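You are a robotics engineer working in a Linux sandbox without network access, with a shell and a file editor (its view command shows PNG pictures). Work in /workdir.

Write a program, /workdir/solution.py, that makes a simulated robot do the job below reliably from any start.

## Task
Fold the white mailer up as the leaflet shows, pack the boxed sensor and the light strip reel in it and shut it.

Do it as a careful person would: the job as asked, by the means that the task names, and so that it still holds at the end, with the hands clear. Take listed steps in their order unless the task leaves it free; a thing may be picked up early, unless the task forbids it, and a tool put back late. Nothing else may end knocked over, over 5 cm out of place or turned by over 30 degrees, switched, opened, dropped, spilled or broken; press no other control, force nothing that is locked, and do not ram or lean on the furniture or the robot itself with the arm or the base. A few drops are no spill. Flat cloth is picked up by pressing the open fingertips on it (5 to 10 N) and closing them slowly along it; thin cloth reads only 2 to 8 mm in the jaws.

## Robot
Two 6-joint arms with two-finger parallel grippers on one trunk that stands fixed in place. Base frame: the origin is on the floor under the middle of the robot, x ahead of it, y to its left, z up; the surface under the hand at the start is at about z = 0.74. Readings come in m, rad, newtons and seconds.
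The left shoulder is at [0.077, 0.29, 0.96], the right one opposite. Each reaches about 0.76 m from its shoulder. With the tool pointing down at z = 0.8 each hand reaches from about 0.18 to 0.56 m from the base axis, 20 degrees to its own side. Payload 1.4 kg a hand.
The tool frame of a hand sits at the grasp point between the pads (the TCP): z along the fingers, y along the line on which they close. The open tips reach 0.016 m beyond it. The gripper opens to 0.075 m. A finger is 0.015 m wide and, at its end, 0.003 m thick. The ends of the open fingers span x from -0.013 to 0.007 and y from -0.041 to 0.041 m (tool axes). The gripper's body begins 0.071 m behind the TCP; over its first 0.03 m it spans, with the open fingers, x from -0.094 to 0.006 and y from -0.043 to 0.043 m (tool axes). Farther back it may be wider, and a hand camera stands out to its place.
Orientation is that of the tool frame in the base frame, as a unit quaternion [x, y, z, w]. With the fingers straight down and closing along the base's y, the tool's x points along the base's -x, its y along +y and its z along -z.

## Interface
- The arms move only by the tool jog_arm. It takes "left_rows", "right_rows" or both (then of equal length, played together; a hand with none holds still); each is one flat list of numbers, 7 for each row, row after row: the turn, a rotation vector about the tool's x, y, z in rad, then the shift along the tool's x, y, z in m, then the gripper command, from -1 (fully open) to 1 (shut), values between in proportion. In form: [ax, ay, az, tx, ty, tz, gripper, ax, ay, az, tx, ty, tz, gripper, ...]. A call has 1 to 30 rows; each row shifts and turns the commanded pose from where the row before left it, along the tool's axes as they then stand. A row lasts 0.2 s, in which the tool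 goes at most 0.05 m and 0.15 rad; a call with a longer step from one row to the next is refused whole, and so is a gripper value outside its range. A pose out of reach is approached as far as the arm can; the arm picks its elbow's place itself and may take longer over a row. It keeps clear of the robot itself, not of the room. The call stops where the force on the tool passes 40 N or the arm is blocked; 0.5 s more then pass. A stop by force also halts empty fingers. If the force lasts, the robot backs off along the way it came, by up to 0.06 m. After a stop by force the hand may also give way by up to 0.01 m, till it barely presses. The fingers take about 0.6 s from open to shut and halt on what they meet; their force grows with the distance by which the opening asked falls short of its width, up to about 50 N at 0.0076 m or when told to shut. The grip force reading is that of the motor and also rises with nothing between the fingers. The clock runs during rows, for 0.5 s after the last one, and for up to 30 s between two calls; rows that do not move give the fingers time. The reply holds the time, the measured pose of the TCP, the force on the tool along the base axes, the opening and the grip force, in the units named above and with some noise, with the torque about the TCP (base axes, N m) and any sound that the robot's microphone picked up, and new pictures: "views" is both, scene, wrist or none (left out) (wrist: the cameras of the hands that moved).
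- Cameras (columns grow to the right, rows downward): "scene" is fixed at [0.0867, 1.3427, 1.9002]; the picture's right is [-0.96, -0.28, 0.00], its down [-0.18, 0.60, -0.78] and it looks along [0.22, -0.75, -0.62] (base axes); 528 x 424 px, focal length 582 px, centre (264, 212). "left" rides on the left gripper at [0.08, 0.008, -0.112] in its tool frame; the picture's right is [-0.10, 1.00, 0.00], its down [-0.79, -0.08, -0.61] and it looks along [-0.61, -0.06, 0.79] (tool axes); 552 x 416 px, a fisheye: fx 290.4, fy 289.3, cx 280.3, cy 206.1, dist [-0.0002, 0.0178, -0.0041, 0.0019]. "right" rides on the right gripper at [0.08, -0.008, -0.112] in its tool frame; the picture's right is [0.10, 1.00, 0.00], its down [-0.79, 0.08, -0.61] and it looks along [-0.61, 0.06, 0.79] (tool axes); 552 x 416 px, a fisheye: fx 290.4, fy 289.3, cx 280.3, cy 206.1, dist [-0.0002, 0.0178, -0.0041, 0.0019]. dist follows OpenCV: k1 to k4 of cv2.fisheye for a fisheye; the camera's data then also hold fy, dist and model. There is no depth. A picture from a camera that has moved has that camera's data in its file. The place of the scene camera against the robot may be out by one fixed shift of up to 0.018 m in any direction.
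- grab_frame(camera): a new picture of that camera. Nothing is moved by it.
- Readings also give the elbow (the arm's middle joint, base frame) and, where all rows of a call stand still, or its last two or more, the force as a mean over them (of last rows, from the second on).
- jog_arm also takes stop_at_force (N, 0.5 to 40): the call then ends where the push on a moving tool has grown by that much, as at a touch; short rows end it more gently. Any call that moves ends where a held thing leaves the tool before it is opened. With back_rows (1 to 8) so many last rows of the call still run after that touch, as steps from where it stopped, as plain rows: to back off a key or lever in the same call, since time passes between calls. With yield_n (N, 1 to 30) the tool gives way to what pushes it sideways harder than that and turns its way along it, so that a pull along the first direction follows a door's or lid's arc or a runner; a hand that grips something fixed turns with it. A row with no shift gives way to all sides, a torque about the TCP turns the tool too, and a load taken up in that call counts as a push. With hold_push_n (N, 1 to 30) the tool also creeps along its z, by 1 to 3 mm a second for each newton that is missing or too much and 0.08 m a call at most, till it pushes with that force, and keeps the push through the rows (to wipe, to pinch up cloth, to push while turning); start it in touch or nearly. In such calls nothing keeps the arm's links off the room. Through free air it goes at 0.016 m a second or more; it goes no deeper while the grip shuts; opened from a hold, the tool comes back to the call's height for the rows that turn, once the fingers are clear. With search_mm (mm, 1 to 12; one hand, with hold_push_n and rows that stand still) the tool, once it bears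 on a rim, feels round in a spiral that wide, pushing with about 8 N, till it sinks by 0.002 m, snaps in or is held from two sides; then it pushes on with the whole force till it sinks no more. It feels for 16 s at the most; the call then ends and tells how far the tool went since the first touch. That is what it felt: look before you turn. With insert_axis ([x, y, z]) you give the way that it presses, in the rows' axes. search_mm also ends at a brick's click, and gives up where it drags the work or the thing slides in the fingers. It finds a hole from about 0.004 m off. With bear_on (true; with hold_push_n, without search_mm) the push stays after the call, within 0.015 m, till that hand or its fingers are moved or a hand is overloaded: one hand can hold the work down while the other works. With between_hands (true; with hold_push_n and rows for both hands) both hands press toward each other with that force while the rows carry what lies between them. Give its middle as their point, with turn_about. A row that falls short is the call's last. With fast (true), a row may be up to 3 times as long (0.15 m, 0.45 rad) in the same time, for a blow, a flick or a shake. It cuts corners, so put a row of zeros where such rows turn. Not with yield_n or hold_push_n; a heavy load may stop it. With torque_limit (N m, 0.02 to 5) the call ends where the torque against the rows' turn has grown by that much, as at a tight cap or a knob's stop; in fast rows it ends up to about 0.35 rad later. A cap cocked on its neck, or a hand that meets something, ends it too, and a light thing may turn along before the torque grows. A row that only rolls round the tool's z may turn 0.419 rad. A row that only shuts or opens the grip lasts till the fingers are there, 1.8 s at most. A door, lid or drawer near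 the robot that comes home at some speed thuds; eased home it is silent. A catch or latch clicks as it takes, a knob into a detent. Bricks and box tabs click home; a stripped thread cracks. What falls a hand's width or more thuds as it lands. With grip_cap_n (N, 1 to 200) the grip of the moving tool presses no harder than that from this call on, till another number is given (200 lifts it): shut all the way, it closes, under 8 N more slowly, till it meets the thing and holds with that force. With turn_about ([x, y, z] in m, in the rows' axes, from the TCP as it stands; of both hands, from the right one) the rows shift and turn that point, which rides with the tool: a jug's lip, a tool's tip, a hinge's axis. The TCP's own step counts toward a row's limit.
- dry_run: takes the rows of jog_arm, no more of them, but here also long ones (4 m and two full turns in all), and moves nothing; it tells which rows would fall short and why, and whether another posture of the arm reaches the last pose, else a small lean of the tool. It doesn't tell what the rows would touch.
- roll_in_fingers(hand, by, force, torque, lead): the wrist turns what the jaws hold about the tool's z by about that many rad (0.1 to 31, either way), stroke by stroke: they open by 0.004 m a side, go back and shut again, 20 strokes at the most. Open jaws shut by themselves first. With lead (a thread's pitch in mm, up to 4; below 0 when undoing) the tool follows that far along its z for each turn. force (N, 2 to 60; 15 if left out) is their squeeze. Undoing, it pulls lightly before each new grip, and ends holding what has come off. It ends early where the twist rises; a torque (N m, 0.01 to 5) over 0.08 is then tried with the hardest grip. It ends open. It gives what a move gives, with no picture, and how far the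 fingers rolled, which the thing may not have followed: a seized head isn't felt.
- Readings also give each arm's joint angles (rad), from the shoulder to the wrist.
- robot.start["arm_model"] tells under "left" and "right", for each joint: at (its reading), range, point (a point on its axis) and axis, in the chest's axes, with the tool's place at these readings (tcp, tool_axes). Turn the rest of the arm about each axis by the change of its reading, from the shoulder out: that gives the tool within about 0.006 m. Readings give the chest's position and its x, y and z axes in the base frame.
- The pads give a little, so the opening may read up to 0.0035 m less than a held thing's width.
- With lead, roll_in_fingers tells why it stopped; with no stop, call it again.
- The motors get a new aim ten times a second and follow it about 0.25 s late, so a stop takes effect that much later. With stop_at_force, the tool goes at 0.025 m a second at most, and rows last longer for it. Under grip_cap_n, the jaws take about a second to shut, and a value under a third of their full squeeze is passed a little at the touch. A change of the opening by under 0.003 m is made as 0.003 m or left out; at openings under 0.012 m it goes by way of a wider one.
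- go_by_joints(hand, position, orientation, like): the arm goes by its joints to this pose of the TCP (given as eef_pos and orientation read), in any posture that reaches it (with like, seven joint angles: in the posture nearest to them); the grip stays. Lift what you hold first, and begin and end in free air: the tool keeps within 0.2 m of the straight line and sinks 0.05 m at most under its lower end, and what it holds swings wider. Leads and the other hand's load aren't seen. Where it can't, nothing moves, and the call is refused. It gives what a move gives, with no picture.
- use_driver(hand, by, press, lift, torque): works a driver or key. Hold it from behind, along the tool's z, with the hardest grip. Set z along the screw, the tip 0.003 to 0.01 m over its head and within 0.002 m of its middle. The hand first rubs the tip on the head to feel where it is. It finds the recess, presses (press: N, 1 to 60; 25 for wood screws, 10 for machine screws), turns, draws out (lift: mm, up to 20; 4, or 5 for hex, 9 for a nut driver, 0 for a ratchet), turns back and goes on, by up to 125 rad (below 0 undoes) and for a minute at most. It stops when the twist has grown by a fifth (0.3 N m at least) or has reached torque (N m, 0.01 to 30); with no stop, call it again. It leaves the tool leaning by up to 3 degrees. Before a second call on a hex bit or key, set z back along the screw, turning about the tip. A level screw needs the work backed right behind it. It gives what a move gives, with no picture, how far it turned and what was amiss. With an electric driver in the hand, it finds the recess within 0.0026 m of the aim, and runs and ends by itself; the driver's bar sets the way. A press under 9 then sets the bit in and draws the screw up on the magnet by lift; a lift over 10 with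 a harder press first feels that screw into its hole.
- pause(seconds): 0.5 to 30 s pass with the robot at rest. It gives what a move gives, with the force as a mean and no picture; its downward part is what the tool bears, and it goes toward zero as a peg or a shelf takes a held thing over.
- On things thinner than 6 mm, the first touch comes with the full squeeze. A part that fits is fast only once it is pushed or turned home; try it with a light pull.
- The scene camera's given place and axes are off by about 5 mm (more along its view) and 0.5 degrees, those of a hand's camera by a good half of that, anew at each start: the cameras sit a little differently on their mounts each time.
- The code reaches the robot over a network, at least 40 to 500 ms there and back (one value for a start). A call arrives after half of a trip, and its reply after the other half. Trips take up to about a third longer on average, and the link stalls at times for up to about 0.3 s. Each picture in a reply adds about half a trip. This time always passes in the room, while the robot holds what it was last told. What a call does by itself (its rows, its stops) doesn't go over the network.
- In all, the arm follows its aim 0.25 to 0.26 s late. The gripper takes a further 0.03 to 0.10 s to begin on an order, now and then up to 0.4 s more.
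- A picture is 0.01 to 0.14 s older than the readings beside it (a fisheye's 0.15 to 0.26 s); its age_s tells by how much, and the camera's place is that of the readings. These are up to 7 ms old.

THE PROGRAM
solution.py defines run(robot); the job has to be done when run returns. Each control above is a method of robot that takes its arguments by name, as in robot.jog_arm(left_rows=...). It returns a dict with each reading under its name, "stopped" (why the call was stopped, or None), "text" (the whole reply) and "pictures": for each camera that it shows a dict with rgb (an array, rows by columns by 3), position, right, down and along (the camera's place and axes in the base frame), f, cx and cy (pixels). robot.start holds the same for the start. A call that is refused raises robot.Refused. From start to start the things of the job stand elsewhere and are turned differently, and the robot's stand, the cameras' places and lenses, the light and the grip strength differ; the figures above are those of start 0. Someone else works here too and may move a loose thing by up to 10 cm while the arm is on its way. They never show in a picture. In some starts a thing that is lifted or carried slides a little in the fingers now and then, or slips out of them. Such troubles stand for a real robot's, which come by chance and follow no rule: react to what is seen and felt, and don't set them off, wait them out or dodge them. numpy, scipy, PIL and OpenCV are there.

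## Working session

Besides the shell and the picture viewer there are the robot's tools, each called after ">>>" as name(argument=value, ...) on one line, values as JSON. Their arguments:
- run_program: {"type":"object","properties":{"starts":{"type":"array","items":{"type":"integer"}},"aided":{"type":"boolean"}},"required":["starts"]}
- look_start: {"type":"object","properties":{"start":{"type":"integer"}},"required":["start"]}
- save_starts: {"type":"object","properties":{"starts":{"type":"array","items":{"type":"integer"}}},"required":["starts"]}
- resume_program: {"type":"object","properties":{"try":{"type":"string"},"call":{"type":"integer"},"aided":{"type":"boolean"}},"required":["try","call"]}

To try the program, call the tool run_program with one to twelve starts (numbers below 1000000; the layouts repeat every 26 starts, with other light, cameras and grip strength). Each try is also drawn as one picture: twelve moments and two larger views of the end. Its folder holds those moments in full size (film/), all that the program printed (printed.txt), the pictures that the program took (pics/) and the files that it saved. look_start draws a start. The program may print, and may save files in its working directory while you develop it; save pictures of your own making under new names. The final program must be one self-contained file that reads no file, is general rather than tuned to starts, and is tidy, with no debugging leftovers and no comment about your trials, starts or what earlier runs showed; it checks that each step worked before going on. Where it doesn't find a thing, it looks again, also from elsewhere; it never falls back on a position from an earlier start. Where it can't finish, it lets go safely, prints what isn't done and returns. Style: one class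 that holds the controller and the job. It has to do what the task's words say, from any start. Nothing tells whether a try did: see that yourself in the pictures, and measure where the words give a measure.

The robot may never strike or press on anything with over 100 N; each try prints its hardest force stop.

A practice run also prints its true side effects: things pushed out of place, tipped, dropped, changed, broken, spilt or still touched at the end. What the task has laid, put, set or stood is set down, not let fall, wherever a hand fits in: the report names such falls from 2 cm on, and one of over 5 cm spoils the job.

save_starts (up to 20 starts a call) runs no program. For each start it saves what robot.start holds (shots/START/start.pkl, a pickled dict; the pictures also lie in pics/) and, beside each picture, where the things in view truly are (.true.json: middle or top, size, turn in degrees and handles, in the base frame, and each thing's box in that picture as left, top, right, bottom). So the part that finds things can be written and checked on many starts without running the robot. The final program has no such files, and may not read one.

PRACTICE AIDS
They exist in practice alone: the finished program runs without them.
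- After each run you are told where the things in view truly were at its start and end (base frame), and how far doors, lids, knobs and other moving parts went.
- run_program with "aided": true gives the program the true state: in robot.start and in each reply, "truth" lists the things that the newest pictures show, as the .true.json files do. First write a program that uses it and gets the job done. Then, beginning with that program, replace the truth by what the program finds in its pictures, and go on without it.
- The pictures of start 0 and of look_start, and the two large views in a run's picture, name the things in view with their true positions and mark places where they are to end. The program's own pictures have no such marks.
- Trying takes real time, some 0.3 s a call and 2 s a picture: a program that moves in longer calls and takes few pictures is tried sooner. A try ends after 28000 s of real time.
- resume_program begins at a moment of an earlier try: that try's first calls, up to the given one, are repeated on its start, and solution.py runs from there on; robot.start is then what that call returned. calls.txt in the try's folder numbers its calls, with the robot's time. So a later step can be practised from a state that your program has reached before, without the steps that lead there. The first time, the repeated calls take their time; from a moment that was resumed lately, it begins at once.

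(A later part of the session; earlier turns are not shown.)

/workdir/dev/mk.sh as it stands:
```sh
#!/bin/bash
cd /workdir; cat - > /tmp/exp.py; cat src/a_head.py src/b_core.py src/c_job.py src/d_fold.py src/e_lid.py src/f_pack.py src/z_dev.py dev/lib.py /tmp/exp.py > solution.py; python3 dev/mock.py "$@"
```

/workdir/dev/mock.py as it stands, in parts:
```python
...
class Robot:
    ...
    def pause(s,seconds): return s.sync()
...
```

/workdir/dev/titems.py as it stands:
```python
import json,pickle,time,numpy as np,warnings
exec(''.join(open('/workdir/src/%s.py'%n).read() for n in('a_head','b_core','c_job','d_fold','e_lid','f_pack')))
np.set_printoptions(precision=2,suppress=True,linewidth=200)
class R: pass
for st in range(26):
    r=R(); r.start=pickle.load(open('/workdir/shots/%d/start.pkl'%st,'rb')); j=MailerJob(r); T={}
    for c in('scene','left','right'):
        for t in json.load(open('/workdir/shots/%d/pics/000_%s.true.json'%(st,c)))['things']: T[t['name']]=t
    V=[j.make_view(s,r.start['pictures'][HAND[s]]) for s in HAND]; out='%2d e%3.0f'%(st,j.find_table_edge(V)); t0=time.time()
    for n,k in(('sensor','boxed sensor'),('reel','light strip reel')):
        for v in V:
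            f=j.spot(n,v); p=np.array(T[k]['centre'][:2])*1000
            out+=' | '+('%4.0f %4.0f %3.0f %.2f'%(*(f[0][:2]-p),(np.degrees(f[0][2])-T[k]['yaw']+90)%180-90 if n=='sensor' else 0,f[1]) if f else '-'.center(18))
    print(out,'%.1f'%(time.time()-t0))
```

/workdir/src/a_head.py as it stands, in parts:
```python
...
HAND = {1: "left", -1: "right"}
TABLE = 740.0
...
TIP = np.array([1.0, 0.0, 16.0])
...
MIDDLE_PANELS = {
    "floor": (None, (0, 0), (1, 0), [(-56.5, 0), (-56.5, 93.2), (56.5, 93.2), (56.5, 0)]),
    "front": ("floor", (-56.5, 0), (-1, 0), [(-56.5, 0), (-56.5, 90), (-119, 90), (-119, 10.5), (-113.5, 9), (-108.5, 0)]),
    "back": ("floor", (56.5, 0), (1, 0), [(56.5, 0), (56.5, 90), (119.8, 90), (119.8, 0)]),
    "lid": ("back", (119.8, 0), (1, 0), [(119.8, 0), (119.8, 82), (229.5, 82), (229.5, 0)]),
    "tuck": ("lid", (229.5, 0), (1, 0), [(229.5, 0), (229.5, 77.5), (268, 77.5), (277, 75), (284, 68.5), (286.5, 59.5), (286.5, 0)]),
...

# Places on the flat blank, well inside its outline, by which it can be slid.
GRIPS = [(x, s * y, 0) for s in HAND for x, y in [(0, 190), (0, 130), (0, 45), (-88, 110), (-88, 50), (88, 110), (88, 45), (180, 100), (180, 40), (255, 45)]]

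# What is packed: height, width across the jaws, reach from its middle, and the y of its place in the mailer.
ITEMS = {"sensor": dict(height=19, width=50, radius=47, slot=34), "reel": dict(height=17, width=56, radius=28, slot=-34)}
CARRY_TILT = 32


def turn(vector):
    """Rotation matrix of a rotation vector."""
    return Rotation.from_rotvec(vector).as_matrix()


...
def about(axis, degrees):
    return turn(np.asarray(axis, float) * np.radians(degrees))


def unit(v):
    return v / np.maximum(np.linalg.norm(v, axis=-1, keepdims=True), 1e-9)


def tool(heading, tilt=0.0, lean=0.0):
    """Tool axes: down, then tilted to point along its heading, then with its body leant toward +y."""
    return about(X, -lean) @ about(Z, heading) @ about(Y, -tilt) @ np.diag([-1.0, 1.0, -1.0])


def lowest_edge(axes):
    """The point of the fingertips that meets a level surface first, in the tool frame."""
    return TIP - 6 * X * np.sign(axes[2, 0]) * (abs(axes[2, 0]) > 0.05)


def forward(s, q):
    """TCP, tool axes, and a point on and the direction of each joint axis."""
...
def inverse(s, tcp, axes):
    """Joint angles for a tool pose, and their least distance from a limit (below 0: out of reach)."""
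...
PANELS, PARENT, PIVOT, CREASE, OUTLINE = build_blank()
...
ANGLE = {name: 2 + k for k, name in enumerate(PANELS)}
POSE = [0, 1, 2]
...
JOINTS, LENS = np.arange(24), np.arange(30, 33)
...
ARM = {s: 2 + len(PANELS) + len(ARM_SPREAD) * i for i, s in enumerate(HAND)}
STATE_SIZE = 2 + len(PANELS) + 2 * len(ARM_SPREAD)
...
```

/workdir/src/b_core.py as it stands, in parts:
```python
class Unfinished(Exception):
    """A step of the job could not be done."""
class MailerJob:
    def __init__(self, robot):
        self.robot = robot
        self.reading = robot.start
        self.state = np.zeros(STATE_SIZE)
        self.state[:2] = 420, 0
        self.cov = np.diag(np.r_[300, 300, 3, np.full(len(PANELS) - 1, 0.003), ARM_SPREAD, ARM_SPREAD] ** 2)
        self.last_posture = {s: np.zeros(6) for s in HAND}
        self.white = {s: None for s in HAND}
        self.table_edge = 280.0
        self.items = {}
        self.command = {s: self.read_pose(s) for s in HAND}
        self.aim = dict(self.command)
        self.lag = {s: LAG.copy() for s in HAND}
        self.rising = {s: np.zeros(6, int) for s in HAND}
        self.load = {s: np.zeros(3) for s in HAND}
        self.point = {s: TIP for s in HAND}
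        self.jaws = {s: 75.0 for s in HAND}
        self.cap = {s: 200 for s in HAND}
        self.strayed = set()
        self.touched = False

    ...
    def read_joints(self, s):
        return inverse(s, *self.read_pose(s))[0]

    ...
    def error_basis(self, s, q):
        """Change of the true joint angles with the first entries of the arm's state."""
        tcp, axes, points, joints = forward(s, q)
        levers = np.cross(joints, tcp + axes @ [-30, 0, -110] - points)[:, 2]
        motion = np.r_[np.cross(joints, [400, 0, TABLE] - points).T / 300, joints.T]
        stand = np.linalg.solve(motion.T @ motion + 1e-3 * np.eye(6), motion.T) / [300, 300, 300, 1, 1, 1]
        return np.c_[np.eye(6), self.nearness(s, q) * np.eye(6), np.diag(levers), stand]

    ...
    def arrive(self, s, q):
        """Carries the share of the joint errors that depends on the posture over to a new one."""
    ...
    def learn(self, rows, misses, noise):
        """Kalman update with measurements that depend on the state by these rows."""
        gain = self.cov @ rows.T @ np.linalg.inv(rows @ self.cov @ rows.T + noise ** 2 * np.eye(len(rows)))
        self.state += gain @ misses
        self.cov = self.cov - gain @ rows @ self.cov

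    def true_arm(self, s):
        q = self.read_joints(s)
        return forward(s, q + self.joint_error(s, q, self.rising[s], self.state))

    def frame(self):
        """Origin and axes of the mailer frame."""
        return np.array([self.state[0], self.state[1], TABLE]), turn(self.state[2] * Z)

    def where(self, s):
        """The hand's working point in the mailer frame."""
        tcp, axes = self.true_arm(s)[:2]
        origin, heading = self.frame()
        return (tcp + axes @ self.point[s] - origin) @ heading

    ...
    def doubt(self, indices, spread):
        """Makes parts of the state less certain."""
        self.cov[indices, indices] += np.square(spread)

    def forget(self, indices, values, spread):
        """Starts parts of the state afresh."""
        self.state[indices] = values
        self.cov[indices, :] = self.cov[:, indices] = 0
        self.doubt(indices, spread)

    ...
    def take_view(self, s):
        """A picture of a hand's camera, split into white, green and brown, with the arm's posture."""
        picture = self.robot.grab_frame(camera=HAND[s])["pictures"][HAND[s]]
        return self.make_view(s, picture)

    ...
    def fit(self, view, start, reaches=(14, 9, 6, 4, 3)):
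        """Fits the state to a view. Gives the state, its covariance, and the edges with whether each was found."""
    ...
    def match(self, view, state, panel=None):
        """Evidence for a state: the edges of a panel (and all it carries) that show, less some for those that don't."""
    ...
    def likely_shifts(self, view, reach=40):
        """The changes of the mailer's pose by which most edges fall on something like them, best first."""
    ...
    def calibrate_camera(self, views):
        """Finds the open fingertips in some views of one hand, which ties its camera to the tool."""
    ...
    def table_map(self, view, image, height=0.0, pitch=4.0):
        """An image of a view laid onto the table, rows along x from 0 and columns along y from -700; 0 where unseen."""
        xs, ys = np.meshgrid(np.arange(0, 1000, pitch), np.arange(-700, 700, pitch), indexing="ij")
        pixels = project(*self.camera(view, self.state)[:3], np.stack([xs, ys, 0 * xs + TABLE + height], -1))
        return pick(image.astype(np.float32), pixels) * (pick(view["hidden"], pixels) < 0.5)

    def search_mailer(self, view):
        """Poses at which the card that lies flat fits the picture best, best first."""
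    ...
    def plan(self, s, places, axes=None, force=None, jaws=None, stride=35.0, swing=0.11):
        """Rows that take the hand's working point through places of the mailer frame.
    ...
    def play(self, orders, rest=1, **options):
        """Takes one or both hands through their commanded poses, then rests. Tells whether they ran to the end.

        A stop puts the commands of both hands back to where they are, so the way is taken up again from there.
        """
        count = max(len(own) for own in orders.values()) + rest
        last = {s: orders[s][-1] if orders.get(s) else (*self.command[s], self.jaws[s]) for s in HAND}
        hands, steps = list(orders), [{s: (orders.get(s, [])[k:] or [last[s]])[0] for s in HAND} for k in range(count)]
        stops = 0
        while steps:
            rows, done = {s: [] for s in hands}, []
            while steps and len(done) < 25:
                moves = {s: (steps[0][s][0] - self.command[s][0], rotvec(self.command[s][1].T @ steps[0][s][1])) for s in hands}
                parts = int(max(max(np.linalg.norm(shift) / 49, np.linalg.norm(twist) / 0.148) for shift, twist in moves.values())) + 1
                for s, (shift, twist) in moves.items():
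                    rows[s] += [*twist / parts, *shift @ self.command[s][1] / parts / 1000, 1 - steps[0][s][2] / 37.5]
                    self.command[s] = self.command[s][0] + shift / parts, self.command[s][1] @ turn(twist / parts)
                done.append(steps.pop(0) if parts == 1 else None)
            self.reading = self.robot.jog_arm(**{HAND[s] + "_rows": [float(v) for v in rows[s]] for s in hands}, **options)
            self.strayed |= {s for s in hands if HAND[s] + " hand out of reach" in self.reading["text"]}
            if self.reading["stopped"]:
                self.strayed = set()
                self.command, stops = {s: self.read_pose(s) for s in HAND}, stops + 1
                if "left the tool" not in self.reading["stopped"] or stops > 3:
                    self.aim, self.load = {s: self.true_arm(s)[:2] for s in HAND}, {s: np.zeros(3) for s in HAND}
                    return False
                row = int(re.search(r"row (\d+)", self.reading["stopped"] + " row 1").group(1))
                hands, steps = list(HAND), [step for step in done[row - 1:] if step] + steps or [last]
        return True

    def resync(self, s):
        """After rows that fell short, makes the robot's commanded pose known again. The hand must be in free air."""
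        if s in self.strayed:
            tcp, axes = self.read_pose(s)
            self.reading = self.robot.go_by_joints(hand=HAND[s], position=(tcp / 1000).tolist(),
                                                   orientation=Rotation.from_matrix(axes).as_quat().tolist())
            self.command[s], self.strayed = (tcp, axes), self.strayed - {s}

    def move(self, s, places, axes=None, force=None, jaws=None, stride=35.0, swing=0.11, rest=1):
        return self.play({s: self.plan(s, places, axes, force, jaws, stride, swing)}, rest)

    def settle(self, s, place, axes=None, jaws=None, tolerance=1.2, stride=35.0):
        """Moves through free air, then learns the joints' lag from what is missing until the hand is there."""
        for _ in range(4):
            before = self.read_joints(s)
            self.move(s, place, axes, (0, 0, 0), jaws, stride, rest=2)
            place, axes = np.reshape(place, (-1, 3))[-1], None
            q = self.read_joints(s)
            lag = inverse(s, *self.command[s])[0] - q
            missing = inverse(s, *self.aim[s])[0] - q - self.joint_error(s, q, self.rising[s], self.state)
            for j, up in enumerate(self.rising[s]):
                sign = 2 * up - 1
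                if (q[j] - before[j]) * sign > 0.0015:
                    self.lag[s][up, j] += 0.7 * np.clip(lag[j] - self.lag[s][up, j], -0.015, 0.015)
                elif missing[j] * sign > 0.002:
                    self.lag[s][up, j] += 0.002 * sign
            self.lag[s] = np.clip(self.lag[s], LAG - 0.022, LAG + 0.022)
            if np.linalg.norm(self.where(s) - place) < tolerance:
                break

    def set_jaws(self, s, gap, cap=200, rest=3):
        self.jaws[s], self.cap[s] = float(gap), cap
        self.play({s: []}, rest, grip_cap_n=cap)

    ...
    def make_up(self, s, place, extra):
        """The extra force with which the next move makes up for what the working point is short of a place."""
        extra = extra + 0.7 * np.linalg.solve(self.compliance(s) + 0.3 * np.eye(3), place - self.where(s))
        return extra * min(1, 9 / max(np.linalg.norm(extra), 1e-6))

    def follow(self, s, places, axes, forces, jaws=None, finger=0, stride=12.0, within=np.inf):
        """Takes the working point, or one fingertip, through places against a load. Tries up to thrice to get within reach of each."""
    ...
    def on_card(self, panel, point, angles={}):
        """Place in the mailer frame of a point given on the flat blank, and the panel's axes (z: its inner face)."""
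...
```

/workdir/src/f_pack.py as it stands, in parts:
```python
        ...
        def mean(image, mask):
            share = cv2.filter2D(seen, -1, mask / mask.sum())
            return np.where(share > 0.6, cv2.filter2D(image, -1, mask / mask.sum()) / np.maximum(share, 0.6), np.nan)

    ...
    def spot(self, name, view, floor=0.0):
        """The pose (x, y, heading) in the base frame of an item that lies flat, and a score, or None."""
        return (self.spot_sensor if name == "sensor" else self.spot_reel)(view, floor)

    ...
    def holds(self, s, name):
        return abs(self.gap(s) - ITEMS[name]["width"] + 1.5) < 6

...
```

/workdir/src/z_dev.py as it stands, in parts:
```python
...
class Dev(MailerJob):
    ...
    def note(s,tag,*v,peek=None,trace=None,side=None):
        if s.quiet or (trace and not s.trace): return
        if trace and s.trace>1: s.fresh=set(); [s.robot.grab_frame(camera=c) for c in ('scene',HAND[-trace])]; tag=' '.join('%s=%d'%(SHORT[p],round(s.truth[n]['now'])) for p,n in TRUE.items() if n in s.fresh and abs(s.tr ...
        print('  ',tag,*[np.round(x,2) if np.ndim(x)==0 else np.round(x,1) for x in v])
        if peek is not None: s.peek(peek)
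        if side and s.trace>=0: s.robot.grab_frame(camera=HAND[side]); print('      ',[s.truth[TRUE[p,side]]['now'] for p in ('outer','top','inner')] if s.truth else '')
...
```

View /tmp/m.png

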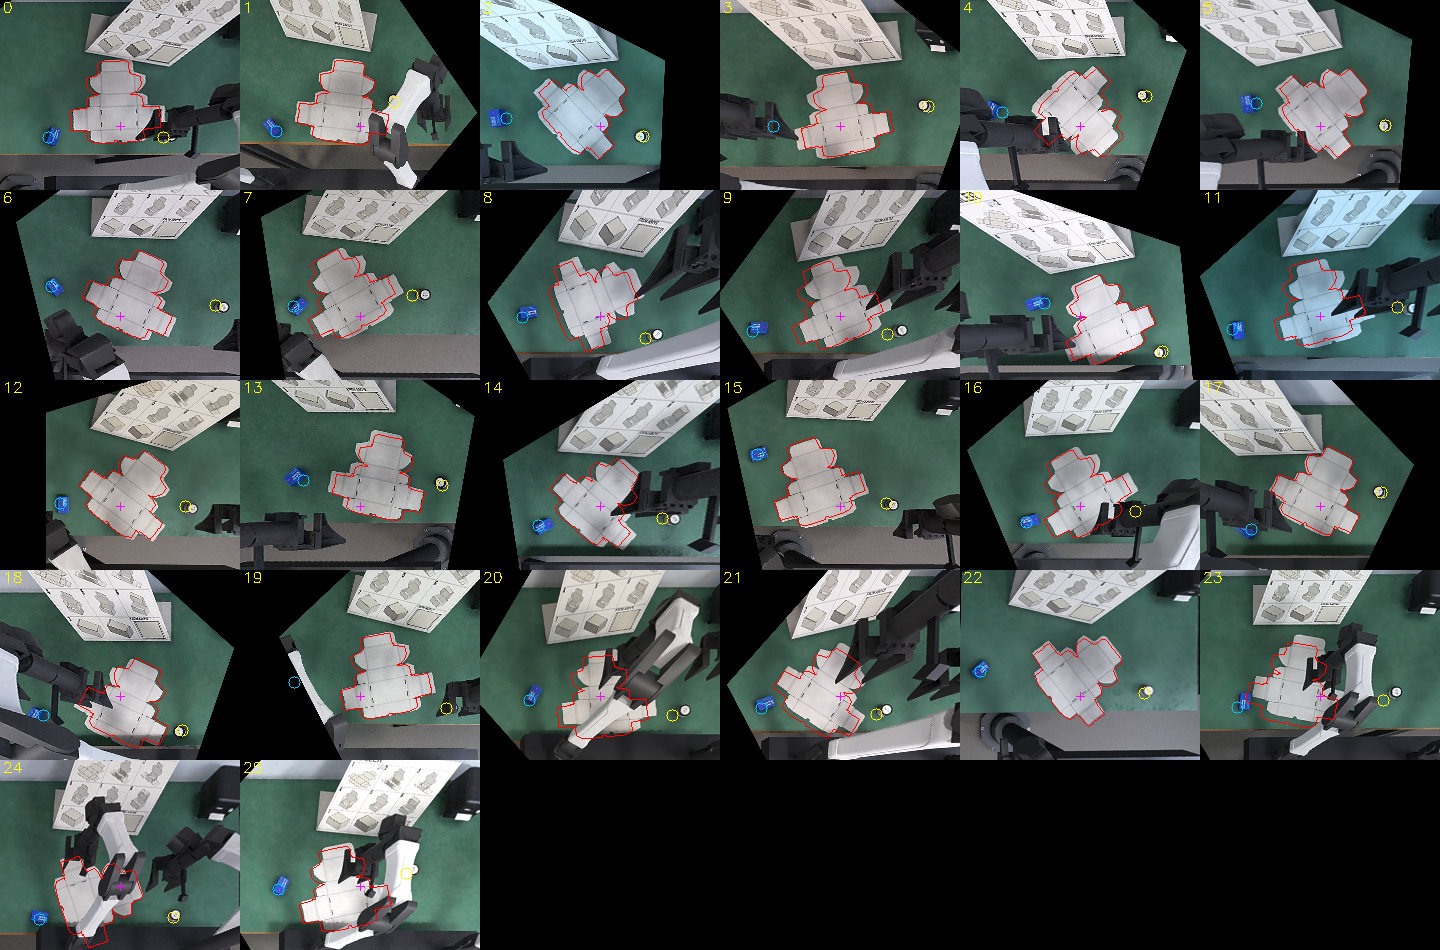

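```bash
cd /workdir; python3 dev/titems.py 2>&1 | cut -c1-100
```

```text
 0 e284 |   -9  -23  -3 0.71 |         -          |   15  -28   0 0.35 |   15   -8   0 0.50 1.8
 1 e336 |    9   -7   0 0.61 |         -          |         -          |         -          1.7
 2 e224 |   -8   12  -1 0.78 |  -24  -28   3 0.68 |         -          |   -2  -11   0 0.48 1.8
 3 e220 |    1    2   0 0.91 |  -25   -2   2 0.46 |         -          |   17    2   0 0.42 1.8
 4 e264 |  -23    6  -1 0.78 |  -13  -58   3 0.58 |         -          |         -          1.8
 5 e316 |         -          |  -28    3   4 0.79 |         -          |   -8    6   0 0.55 1.8
 6 e244 |         -          |   -4  -13   4 0.80 |         -          |   13  -16   0 0.40 1.9
 7 e324 |    5   -1   2 0.53 |         -          |         -          |         -          1.7
 8 e212 |  -34   -9   1 0.70 |   38    7  -5 0.96 |    8  -15   0 0.32 |  -12    1   0 0.58 1.8
 9 e212 |    3   -5  -2 0.80 |         -          |  -10  -17   0 0.28 |   12   -1   0 0.55 1.7
10 e216 |         -          |  -26  -28  -8 0.70 |         -          |  -23  -11   0 0.42 1.7
11 e228 |  -26  -18  -3 0.72 |         -          |         -          |  -13  -12   0 0.51 1.8
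12 e284 |   12   26   0 0.66 |   10   32  -2 0.66 |         -          |   -5   14   0 0.60 1.9
13 e308 |         -          |   14   41   3 0.92 |         -          |         -          1.7
14 e236 |   -8   -5   7 0.83 |   18   49  -1 0.63 |         -          |   14   25   0 0.54 1.9
15 e324 |         -          |   42   17  -8 0.92 |         -          |   -9    2   0 0.54 1.7
16 e220 |  -19  -12   7 0.77 |         -          |         -          |    4    5   0 0.58 1.7
17 e196 |  -19    1  -2 0.81 |  -25   -5   8 0.73 |         -          |         -          1.8
18 e224 |   -2   -8   2 0.83 |         -          |         -          |   21   28   0 0.52 1.7
19 e292 |         -          |   50   81  -4 0.84 |         -          |    3   24   0 0.53 1.8
20 e212 |    4   19   0 0.96 |         -          |         -          |  -16    2   0 0.54 1.8
21 e232 |   -1   -7   2 0.84 |   -1    9  -6 0.84 |   -6   -4   0 0.34 |    0    4   0 0.57 1.8
22 e348 |   24   -5   2 0.54 |         -          |         -          |   22  -10   0 0.49 1.7
23 e208 |    1   17   4 0.97 |         -          |         -          |         -          1.7
24 e176 |         -          |   -7   18   2 0.53 |         -          |  -17    7   0 0.47 1.7
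25 e200 |  -17   -3  -6 0.81 |         -          |  -26    7   0 0.36 |         -          1.6
```

```bash
cd /workdir; for r in 067 068 069 070 074 075 076 077; do echo "== $r"; sed -n '/^def exp/,$p' runs/${r}_start11/solution.py; done; grep -n "heard" -r runs/074_start11/printed.txt runs/073_start11/printed.txt | head; cat runs/074_start11/printed.txt | cut -c1-170 | head -60
```

```text
== 067
def exp(j):
    j.play({1:j.park(1)}); j.point[-1]=TIP; j.move(-1,(-82,-110,70),tool(0,6)); j.seed(-1,(-82,-141.5),(0,-1),tool(0,6),66,42); j.look(-1,('front ear',-1),(0,40))
    j.point[-1]=TIP; j.move(-1,(-95,-170,70),tool(0,10,-45),jaws=25); j.move(1,(20,45,80),tool(0,8,30),jaws=0)
    j.look(1); j.pin(1,20,25,tool(0,8,30),28); j.start_front(); j.point[-1]=TIP; j.move(-1,(-120,-100,110),tool(60,25),jaws=0); j.look(-1); j.ck('started')
    j.trace=1; j.raise_front(); j.look(-1); j.ck('front')
== 068
def exp(j):
    GRIPS[:]=[(0,190,0),(0,-190,0)]
    j.let_go(1,80); j.play({1:j.plan(1,(0,190,120),tool(0,10)),-1:j.plan(-1,(-40,-190,130),tool(0,10))}); j.trace=1
    for j.P,goal in ((10,(398,0,0)),(5,(410,0,0.12)),(10,(398,0,0))):
        j.drag(goal); j.play({s:j.plan(s,*j.in_base((330,s*170,220),tool(0,20))) for s in HAND},rest=2); j.look(1); j.quiet=True; j.look(-1); j.quiet=False
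    j.ck('squared')
== 069
def exp(j):
    seeds(j); j.ck('seeds'); back(j)
    ears(j)
== 070
def exp(j):
    j.let_go(-1,80); j.play({s:j.plan(s,(0,s*150,110),tool(0,10,s*10)) for s in HAND}); square(j); side1(j)
    j.trace=2; roll(j,-1); j.ck('rolled')
== 074
def exp(j):
    j.look(-1); j.click_side(-1); j.hold_by_wall(-1)
    j.move(1,j.where(1),force=(0,0,0)); j.set_jaws(1,30); j.move(1,j.where(1)-70*j.frame()[1].T@j.aim[1][1][:,2]); seta(j,Lbe=75)
    j.move(1,(-5,240,100),tool(0,15,45)); j.look(1); j.raise_side(1); j.look(1); j.ck('raised2')
    j.roll_side(1); j.look(1); j.click_side(1)
    j.move(-1,j.where(-1),force=(0,0,0)); j.set_jaws(-1,34); j.move(-1,(-5,-90,100))
    j.point={1:TIP,-1:TIP}; j.play({s:j.plan(s,(-70,s*150,190),tool(0,25,s*10),jaws=75) for s in HAND},rest=2); j.look(1); j.look(-1); j.peek('scene'); j.ck('tray')
== 075
def exp(j):
    j.pack('sensor'); j.look(1); j.show(); print(j.truth['boxed sensor']); j.pack('reel'); j.look(-1); print(j.truth['light strip reel']); j.ck('packed')
== 076
def exp(j):
    j.point={1:TIP,-1:TIP}
    j.play({1:j.plan(1,(20,200,250),tool(-70,50)),-1:j.plan(-1,(-60,-110,130),tool(0,38))}); j.look(1)
    j.hold_by_wall(-1,-18,38); j.look(1); j.fold_tuck(1); j.move(1,(40,200,200),tool(-70,50),jaws=75); j.look(1); j.ck('tuck')
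    roll_over(j,1,(60,200,180),tool(-80,50),-180); j.look(1)
    j.fold_wing(1); j.look(1); j.ck('w1')
== 077
def exp(j):
    j.trace=2
    roll_over(j,1,(60,200,180),tool(-80,50),-180)
    j.fold_wing(1); j.look(1); j.ck('w1')
runs/074_start11/printed.txt:2:   !! 439 ['heard: click, click']
runs/074_start11/printed.txt:18:   !! 497 ['heard: click, click']
runs/073_start11/printed.txt:9:   !! 441 ['heard: click, click']
  #0 look F=87(88) B=84(82) Lfe=86(86) Lbe=96(96) Lo=1(1) Lt=1(1) Lw=7(7) Rfe=90(86) Rbe=90(78) Ro=90(89) Rt=73(75) Ri=106(105) | 396 1 -4.5 d [-0.5 -4.3] -0.5 
   !! 439 ['heard: click, click']
   pressed [ -6.1 -88.1  63.6]
       [89.7, 87.2, 93.3]
  #1 look F=88(88) B=87(84) LID=-1(0) Lt=1(1) Li=20(19) Rfe=90(90) Rbe=90(90) Ro=90(90) Rt=86(89) Ri=95(90) | 397 -3 -5.5 d [ 0.6 -1.4] 0.5 tilt 3
   land 0.7 [0.4 1.3 8.8] 1.07
   hover [ -6.6 234.3   0.5] [ 1.3  0.6 -1.2]
   peak
  #2  F=88 B=85 Lfe=89 Lbe=89 Lo=85 Lt=2 Li=19 Lw=7 Rfe=90 Rbe=90 Ro=90 Rt=86 Ri=95 | 397 -3 -5.5 d [ 0.6 -5.2] 1.5 tilt 1
  #3 look F=88(89) B=86(87) LID=-2(-1) Lt=1(1) Li=20(20) Lw=7(7) Rfe=90(90) Rbe=90(90) Ro=90(90) Rt=86(86) Ri=95(95) | 401 -4 -4.2 d [-1.5 -4.2] 0.2 tilt 1
CK raised2 474 574.5
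   squeezed 22.0 [ 6.6 73.5 26. ]
       [89.1, 96.1, 65.7]
   leant 12.8 [ 4.5 86.1 22.9]
       [90.4, 74.0, 106.2]
   open 26.5 [-1.5 90.2 23. ]
       [89.6, 79.0, 100.2]
   !! 497 ['heard: click, click']
  #4 look F=88(89) B=88(87) Lfe=90(90) Lbe=90(90) Lo=90(89) Lt=80(73) Li=99(106) Lw=33(7) Rfe=90(90) Ro=90(91) Rt=86(86) Ri=95(95) | 410 -10 -7.0 d [-2.7 -2.4] 0.0 
   pressed [-5.4 87.9 62. ]
       [90.3, 94.2, 86.3]
  #5 look F=89(89) B=89(87) Lfe=90(90) Lbe=90(90) Lo=90(90) Lt=93(89) Li=86(90) Lw=26(33) Rfe=90(90) Ro=90(91) Rt=84(86) Ri=95(95) | 409 -9 -5.5 d [-4.1 -2.3] -0.5 
  #6 look F=89(89) B=89(89) Lfe=90(90) Lbe=90(90) Lo=90(90) Lt=93(93) Li=86(86) Lw=26(26) Rfe=90(90) Ro=90(89) Rt=84(84) Ri=95(95) | 410 -7 -5.7 d [-5.1 -4. ] -0.3 
  #7  F=89 LID=-17 Lo=90 Lt=93 Li=86 Lw=26 Rfe=90 Ro=90 Rt=84 Ri=95 | 410 -7 -5.7 d [-5.1 -4. ] -0.3 
CK tray 513 617.6
```

```bash
cd /workdir; grep -h "look\|CK" runs/067_start11/printed.txt runs/069_start11/printed.txt runs/070_start11/printed.txt | cut -c1-200; cat runs/075_start11/printed.txt | cut -c1-160 | head -30
```

```text
  #0 look  | 409 2 4.4 d [-1.  -3.9] -0.4 
  #2 look Rfe=14(16) | 406 5 4.3 d [ 0.8 -4. ] -0.3 
  #3 look Rfe=14(14) | 406 1 4.5 d [0.9 0. ] -0.5 
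  #5 look F=27(27) Rfe=22(22) | 410 2 6.2 d [ 0.2 -1.9] -0.2 
CK started 72 95.3
  #7 look F=90(91) Lfe=-38(-39) Lbe=1(0) Lw=1(0) Rfe=-38(-30) | 413 4 9.1 d [ 1.9 -3.7] -0.1 
CK front 95 122.0
  #0 look F=89(89) Lfe=-38(-38) Rfe=-38(-38) | 404 1 0.3 d [-0.8 -3.6] 0.7 
  #2 look F=89(89) Lfe=-38(-38) Rfe=-38(-38) Ri=19(21) | 403 5 0.6 d [ 1.  -4.2] -0.6 
  #3 look F=89(90) Lfe=-38(-37) Lbe=1(1) Lw=1(1) Rfe=-38(-38) Ri=19(19) | 404 3 0.7 d [-0.3 -2.2] -0.7 
  #5 look F=89(90) Lfe=-38(-37) Lbe=1(1) Li=20(21) Lw=1(1) Rfe=-38(-38) Ri=19(19) | 405 1 1.1 d [-0.2 -2.1] -1.1 
  #6 look F=89(89) Lfe=-38(-38) Lbe=1(1) Li=20(20) Lw=1(1) | 407 -0 0.8 d [-1.9 -0.7] -0.8 
  #8 look F=89(89) Lfe=-38(-38) Lbe=1(1) Li=20(20) Lw=17(16) | 402 -3 0.7 d [-2.4 -1.7] 0.3 
CK seeds 197 262.7
  #9 look F=89(89) Lfe=-38(-38) Lbe=1(1) Li=20(20) Lw=17(17) Rfe=-38(-38) Ri=19(19) | 402 -0 0.2 d [-1.9 -4.7] 0.8 
  #11 look F=89(90) B=77(78) Lfe=-38(-38) Lbe=-1(1) Li=20(20) Lw=7(10) Rfe=-38(-38) Rbe=-1(0) Ri=19(19) | 397 -1 2.2 d [-2.4 -5. ] -1.2 
  #12 look F=89(90) B=77(77) Lfe=-38(-38) Lbe=-1(-1) Li=20(20) Lw=7(7) Rfe=-38(-38) Rbe=-1(-1) Ri=19(19) | 397 -1 1.4 d [-1.6 -5.4] -0.4 
CK back 254 336.4
  #17 look F=90(91) B=63(62) Lfe=-38(-38) Lbe=-1(-1) Lt=2(2) Li=20(20) Rfe=85(86) Rbe=78(78) Ro=0(2) | 382 -5 -3.0 d [ 1.3 -3.9] 0.0 
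CK rfe 291 386.3
  #18 look F=90(90) B=63(63) Lfe=-38(-38) Lbe=-1(-1) Lt=1(2) Li=20(20) Lw=7(7) Rfe=85(85) Rbe=78(78) Ri=19(19) | 384 -5 -2.5 d [-1.2 -3.6] -0.5 
  #20 look F=90(91) B=62(62) Lfe=-38(-38) Lbe=73(74) Lt=1(1) Li=20(20) Lw=7(7) Rfe=85(85) Rbe=78(78) Ri=19(19) | 381 -6 -2.7 d [ 1.5 -3.1] -0.3 
  #22 look F=90(91) B=63(62) Lfe=86(87) Lbe=73(73) Lt=1(1) Lw=7(7) Rfe=85(85) Rbe=78(78) Rt=2(1) Ri=19(19) | 376 -5 0.4 d [-1.3 -2. ] -0.4 
CK ears 333 443.5
  #0 look F=90(91) B=63(63) Lfe=86(86) Lbe=73(73) Lt=1(1) Li=20(19) Lw=7(7) Rfe=85(85) Rbe=78(78) Rt=1(2) Ri=19(19) | 402 0 -0.1 d [-1.8 -1.5] 0.1 
  #1 look F=90(91) B=63(63) Lfe=86(86) Lbe=73(73) Lt=1(1) Li=20(20) Lw=7(7) Rfe=85(85) Rbe=78(79) Rt=1(1) Ri=19(19) | 403 3 -0.2 d [-3. -4.] 0.2 
  #2 look F=90(91) B=63(63) Lfe=86(86) Lbe=73(73) Lt=1(1) Li=20(19) Lw=7(7) Rt=1(1) Ri=19(19) | 402 -0 -0.1 d [-2.2 -0.6] 0.1 
  #3 look F=90(90) B=81(87) Lfe=86(86) Lbe=93(88) Lt=1(1) Li=20(19) Lw=7(7) Rt=1(2) Ri=19(20) | 399 -4 -1.8 d [-4.3 -2.6] -0.2 
  #5 look F=88(89) B=82(81) Lfe=86(86) Lbe=96(93) Lo=1(0) Lt=1(1) Li=20(20) Lw=7(7) Rt=1(1) Ri=21(22) | 393 1 -3.9 d [ 2.4 -4. ] -0.1 
CK raised 372 490.7
CK rolled 412 509.4
   spotted [354.  438.    0.1] [358. 442.   0.]
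   taken 50.0 [ 0.8 -1.3 15.6]
  #3  F=89 B=89 Lfe=90 Lbe=90 Lo=90 Lt=93 Li=86 Rfe=90 Rbe=90 Ro=90 Rt=84 Ri=95 | 410 -7 -5.7 d [-5.1 -4. ] -0.3 
  #4 look F=89(89) B=89(89) LID=-17(-17) Lfe=90(90) Lbe=90(90) Lo=90(90) Lt=93(93) Li=86(86) Lw=26(26) Rfe=90(90) Ri=95(95) | 409 -5 -4.9 d [-3.6 -6.2] -1.1 
   down [ 6.9 35.6  9.3] [-0.8 -0.3  5.1] 49.9
  #5  F=89 B=89 LID=-17 Lfe=90 Lbe=90 Lo=90 Lt=93 Li=86 Rfe=90 Rbe=90 Ro=90 Ri=95 | 409 -5 -4.9 d [-4.6 -6.2] -0.1 
  #6 look F=89(89) B=89(89) LID=-17(-17) Lfe=90(90) Lbe=90(90) Lo=90(90) Lt=93(93) Li=86(86) Lw=26(26) Rt=84(84) Ri=95(95) | 407 -8 -5.2 d [-2.8 -2.5] 0.2 
  #6  F=89 B=89 LID=-17 Lfe=90 Lbe=90 Lo=90 Lt=93 Li=86 Lw=26 Rt=84 Ri=95 | 407 -8 -5.2 d [-2.8 -2.5] 0.2 
{'name': 'boxed sensor', 'centre': [0.405, 0.032, 0.752], 'size': [0.08, 0.05, 0.019], 'yaw': 174.0, 'tilt': 0, 'foot_top_z': [0.743, 0.762]}
   spotted [ 464. -384.    0.] [ 466. -382.    0.]
   taken 55.1 [ 0.1  0.2 12.6]
  #9  F=89 B=89 Lfe=90 Lbe=90 Lo=90 Lt=93 Li=86 Lw=26 Rfe=90 Rbe=90 Ro=90 Rt=84 Ri=95 | 407 -8 -5.2 d [-2.8 -2.5] 0.2 
  #10 look F=89(89) B=89(89) LID=-17(-17) Lfe=90(90) Li=86(86) Rfe=90(90) Rbe=90(90) Ro=90(90) Rt=84(84) Ri=95(95) | 410 -11 -6.2 d [-6.1  0.5] 1.2 
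   down [  7.  -32.8  11.3] [-0.1  0.4  5.2] 55.1
  #11  F=89 B=89 LID=-17 Lfe=90 Lbe=90 Lo=90 Li=86 Rfe=90 Rbe=90 Ro=90 Rt=84 Ri=95 | 410 -11 -6.2 d [-6.1  0.5] 1.2 
  #12 look F=89(89) B=89(89) LID=-17(-17) Lt=93(93) Lw=26(26) Rfe=90(90) Rbe=90(90) Ro=90(89) Rt=84(84) Ri=95(95) | 404 -11 -5.5 d [ 0.3 -0.2] 0.5 
{'name': 'light strip reel', 'centre': [0.403, -0.049, 0.751], 'size': [0.056, 0.056, 0.017], 'yaw': -161.0, 'tilt': 0, 'foot_top_z': [0.743, 0.76]}
CK packed 563 683.0
```

```bash
cd /workdir; mkdir -p old && cp -r src old/src_079 && cp dev/lib.py old/lib_079.py
python3 - <<'E'
p='src/a_head.py'; t=open(p).read()
a=t.index('# Places on the flat blank, well inside'); b=t.index('# What is packed')
t=t[:a]+'''# Places well inside the blank's outline by which it can be slid, while it is flat and once its front wall stands.
FLAT_GRIPS = [(x, s * y, 0) for s in HAND for x, y in
              [(0, 190), (0, 130), (0, 45), (-88, 110), (-88, 50), (88, 110), (88, 45), (180, 100), (180, 40), (255, 45)]]
SIDE_GRIPS = [(0, s * 137, 0) for s in HAND]

# Flaps whose fold is started by a pinch: place on the free edge, the tool's tilt, its opening, and how far it lifts.
STARTED = {("front ear", -1): ((-82, -141.5, 0), 6, 66, 42), ("wing", 1): ((176, 136, 0), 40, 66, 44),
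           ("inner", -1): ((0, -223.5, 0), 0, 75, 45), ("inner", 1): ((0, 223.5, 0), 0, 75, 45)}

'''+t[b:]
t=t.replace('CARRY_TILT = 32\n','CARRY_TILT = 32\nROLL_X, ROLL_TILT = -8, 25\n')
t=t.replace('''def unit(v):''','''def wrapped(radians):
    return (radians + np.pi) % (2 * np.pi) - np.pi


def unit(v):''')
open(p,'w').write(t)

p='src/b_core.py'; t=open(p).read()
t=t.replace('''        self.table_edge = 280.0
        self.items = {}
''','''        self.table_edge, self.table_end = 280.0, 1000.0
        self.items, self.packed, self.locked, self.clicks = {}, set(), set(), 0
''')
t=t.replace("        self.cap = {s: 200 for s in HAND}\n","")
t=t.replace("        self.jaws[s], self.cap[s] = float(gap), cap\n","        self.jaws[s] = float(gap)\n")
t=t.replace('''            self.strayed |= {''','''            self.clicks += "".join(re.findall(r"heard:.*", self.reading["text"])).count("click")
            self.strayed |= {''')
t=t.replace('''    def settle(self, s, place''','''    def hover(self, poses):
        """Takes hands by their joints through free air to poses: place, tool axes and opening."""
        origin, heading = self.frame()
        orders = {}
        for s, (place, axes, gap) in poses.items():
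            self.resync(s)
            self.point[s] = TIP
            start, end = inverse(s, *self.aim[s])[0], inverse(s, origin + heading @ (place - axes @ TIP), heading @ axes)[0]
            way = [forward(s, q)[:2] for q in np.linspace(start, end, int(abs(end - start).max() / 0.1) + 2)[1:]]
            orders[s] = self.plan(s, [(tcp + own @ TIP - origin) @ heading for tcp, own in way], [heading.T @ own for _, own in way],
                                  (0, 0, 0), np.linspace(self.jaws[s], gap, len(way) + 1)[1:], stride=45, swing=0.145)
        self.play(orders, rest=2)

    def settle(self, s, place''')
open(p,'w').write(t)
E
cat > src/c_job.py <<'E'

    # ---------------------------------------------------------------- keeping track of the mailer

    def seek_angle(self, view, panel, span):
        """Tries a panel at all angles of a span and takes the one that shows best. Tells whether any does."""
        angles, state, scores = np.radians(np.arange(span[0], span[1] + 1, 2.5)), self.state.copy(), []
        for state[ANGLE[panel]] in angles:
            scores.append(self.match(view, state, panel))
        if max(scores) > 3:
            self.forget([ANGLE[panel]], angles[np.argmax(scores)], 0.08)
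        return max(scores) > 3

    def refit(self, view):
        """Fits the state to a view, from where it is and from the likely shifts. Gives the edges found, or 0 if too few."""
        state, cov, best = self.state.copy(), self.cov.copy(), None
        for shift in [np.zeros(3)] + self.likely_shifts(view):
            self.state, self.cov = state.copy(), cov.copy()
            if shift.any():
                if np.linalg.norm((best[1][POSE] - state[POSE] - shift) * [1, 1, 150]) < 7:
                    break
                self.state[POSE] += shift
                self.doubt(POSE, [6, 6, 0.05])
            fitted, spread, edges = self.fit(view, self.state, (8, 5, 4, 3) if shift.any() else (14, 9, 6, 4, 3))
            score = edges["found"].sum() - 0.3 * (~edges["found"]).sum() - 8 * shift.any()
            if best is None or score > best[0]:
                best = score, fitted, spread, edges
        found, outline = best[3]["found"], ~best[3]["rim"]
        self.note("edges", seen=best[3])
        good = found.sum() >= 35 and found[outline].sum() > 0.55 * outline.sum()
        self.state, self.cov = best[1:3] if good else (state, cov)
        return found.sum() * good

    def refit_from(self, view, indices, guesses, spread):
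        """Fits the state to a view from several guesses of some of its entries, and keeps the best fit."""
        before = best = 0, self.state, self.cov
        for guess in guesses:
            self.state, self.cov = before[1].copy(), before[2].copy()
            self.forget(indices, guess, spread)
            best = max(best, (self.refit(view), self.state, self.cov), key=lambda fitted: fitted[0])
        _, self.state, self.cov = best
        return best[0]

    def look(self, s, spans={}, widely=False):
        """Updates the estimate from a hand's picture, seeking the angles of some panels over spans of degrees.

        Tells whether the mailer and those panels were seen.
        """
        view = self.take_view(s)
        self.arrive(s, view["q"])
        if self.touched:
            self.doubt(POSE, [4, 4, 0.04])
            self.doubt(3 + np.flatnonzero(abs(self.state[3:2 + len(PANELS)]) > 0.05), 0.03)
        good = self.refit(view)
        for panel, span in spans.items():
            good = good or self.refit_from(view, [ANGLE[panel]], np.radians(np.arange(*span, 20)), 0.15)
        if widely and not good:
            good = self.refit_from(view, POSE, self.state[POSE] + np.mgrid[-100:101:50, -100:101:50, :1].reshape(3, -1).T, [15, 15, 0.15])
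        if spans:
            shown = [self.seek_angle(view, panel, span) for panel, span in spans.items()]
            good = self.refit(view) and all(shown)
        self.touched &= not good
        return bool(good)

    def see(self, s, spans={}):
        """Looks with a hand from where it is and, if that fails, from other places."""
        pose = self.where(s), self.axes(s), self.jaws[s]
        if self.look(s, spans):
            return
        for x, y, z, heading, tilt in (330, 190, 230, 0, 15), (400, 230, 230, -60, 15), (300, 300, 300, -25, 15):
            self.hover({s: (*self.in_base((x, s * y, z), tool(s * heading, tilt)), 75)})
            if self.look(s, spans, widely=True):
                self.hover({s: pose})
                return
        raise Unfinished("the mailer is not to be seen as it should be")

    def overview(self, spans={}):
        """Looks at the mailer from above with both hands."""
        self.hover({s: (*self.in_base((330, s * 170, 240), tool(0, 18)), 75) for s in HAND})
        if not [s for s in HAND if self.look(s, spans)]:
            flat = abs(self.state[3:2 + len(PANELS)]).max() < 0.4
            if not (flat and self.find_blank(self.take_view(1))):
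                self.see(1, spans)
            self.look(-1, spans)

    def find_blank(self, view):
        """Seeks the flat blank anywhere in a view."""
        before, best = (self.state.copy(), self.cov.copy()), None
        self.arrive(view["s"], view["q"])
        for pose in self.search_mailer(view):
            self.forget(POSE, pose, [50, 50, 0.2])
            state, cov, edges = self.fit(view, self.state, (20, 14, 9, 6, 4, 3))
            found = edges["found"][~edges["rim"]]
            if found.sum() > 120 and found.mean() > 0.75 and (best is None or found.mean() > best[0]):
                best = found.mean(), state, cov
        self.state, self.cov = best[1:] if best else before
        return best is not None

    def survey(self, rise):
        """Looks over the table from several postures, which calibrates the arms. Tells whether the blank was found."""
        views = {s: [] for s in HAND}
        for x, y, z, heading, tilt in (310, 170, 300, 0, 12), (380, 130, 250, -50, 5), (330, 330, 300, 25, 10), (330, 170, 300, -10, 25):
            self.hover({s: (*self.in_base((x, s * y, z + rise), tool(s * heading, tilt)), 75) for s in HAND})
            for s in HAND:
                views[s].append(self.take_view(s))
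        for s in HAND:
            self.calibrate_camera(views[s])
        views, found = [view for pair in zip(*views.values()) for view in pair], False
        for view in views:
            if not found:
                found = self.find_blank(view)
                continue
            self.arrive(view["s"], view["q"])
            state, cov, edges = self.fit(view, self.state, (30, 20, 14, 9, 6, 4, 3))
            if edges["found"].sum() > 60 and edges["found"][~edges["rim"]].mean() > 0.75:
                self.state, self.cov = state, cov
        self.measure_table(views)
        for name in ITEMS:
            spotted = [each for each in (self.spot(name, view) for view in views) if each]
            if spotted:
                self.items[name] = max(spotted, key=lambda each: each[1])[0]
        return found

    def measure_table(self, views):
        """Finds the x at which the table top begins, and the x at which something stands on it behind the blank."""
        green, seen = (sum(self.table_map(view, view["green"] > level) for view in views) for level in (0.55, -np.inf))
        rows = np.flatnonzero((green[:, 75:275] > 0.5).sum(1) > 25)
        if len(rows):
            self.table_edge = 4.0 * rows[0] + 4
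        origin, heading = self.frame()
        blank = np.zeros(green.shape, np.uint8)
        for outline in OUTLINE:
            corners = outline @ heading[:2, :2].T + origin[:2] + [0, 700]
            cv2.fillPoly(blank, [np.int32(corners[:, ::-1] / 4)], 1)
        taken = (green < 0.2 * seen) & (cv2.dilate(blank, np.ones((7, 7), np.uint8)) == 0)
        rows = np.flatnonzero(cv2.morphologyEx(np.uint8(taken), cv2.MORPH_OPEN, np.ones((3, 3), np.uint8))[165:, 155:196].any(1))
        if len(rows):
            self.table_end = 660 + 4.0 * rows[0]

    # ---------------------------------------------------------------- handling card

    def in_base(self, place, axes):
        """A place and tool axes of the base frame (height over the table) in the mailer frame."""
        origin, heading = self.frame()
        return (np.add(place, [0, 0, TABLE]) - origin) @ heading, heading.T @ axes

    def axes(self, s):
        """The tool axes at which a hand aims, in the mailer frame."""
        return self.frame()[1].T @ self.aim[s][1]

    def aside(self, s):
        """The pose of a hand that keeps out of the way."""
        return *self.in_base((300, s * 330, 220), tool(0, 10)), self.jaws[s]

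    def margin(self, s, place, axes):
        """How far (rad) the arm is from a limit with the fingertips at a place of the mailer frame."""
        origin, heading = self.frame()
        return inverse(s, origin + heading @ (place - axes @ TIP), heading @ axes)[1]

    def felt(self, s):
        """The force on a hand, in the mailer frame."""
        return np.array(self.reading[HAND[s] + "_force"]) @ self.frame()[1]

    def torque(self, s):
        """The torque (N mm) on a hand about its TCP, in the mailer frame."""
        return np.array(self.reading[HAND[s] + "_wrist_torque"]) * 1000 @ self.frame()[1]

    def press(self, s, x, y, axes, force):
        """Holds flat card down with both open fingertips, rocking the hand until they bear evenly."""
        self.point[s] = lowest_edge(axes)
        self.settle(s, [(x, y, 40), (x, y, 10)], axes, 75, tolerance=1.5)
        self.move(s, (x, y, 2), stride=4, rest=0)
        self.move(s, (x, y, 2), force=-15 * Z, rest=1)
        rocker = unit(np.cross(axes[:, 1], Z))
        for _ in range(4):
            excess = self.torque(s) @ rocker / (15 * 75)
            if abs(excess) < 0.2:
                break
            axes = about(rocker, 3 * np.clip(excess, -0.6, 0.6)) @ axes
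            self.move(s, (x, y, 2), axes, rest=0)
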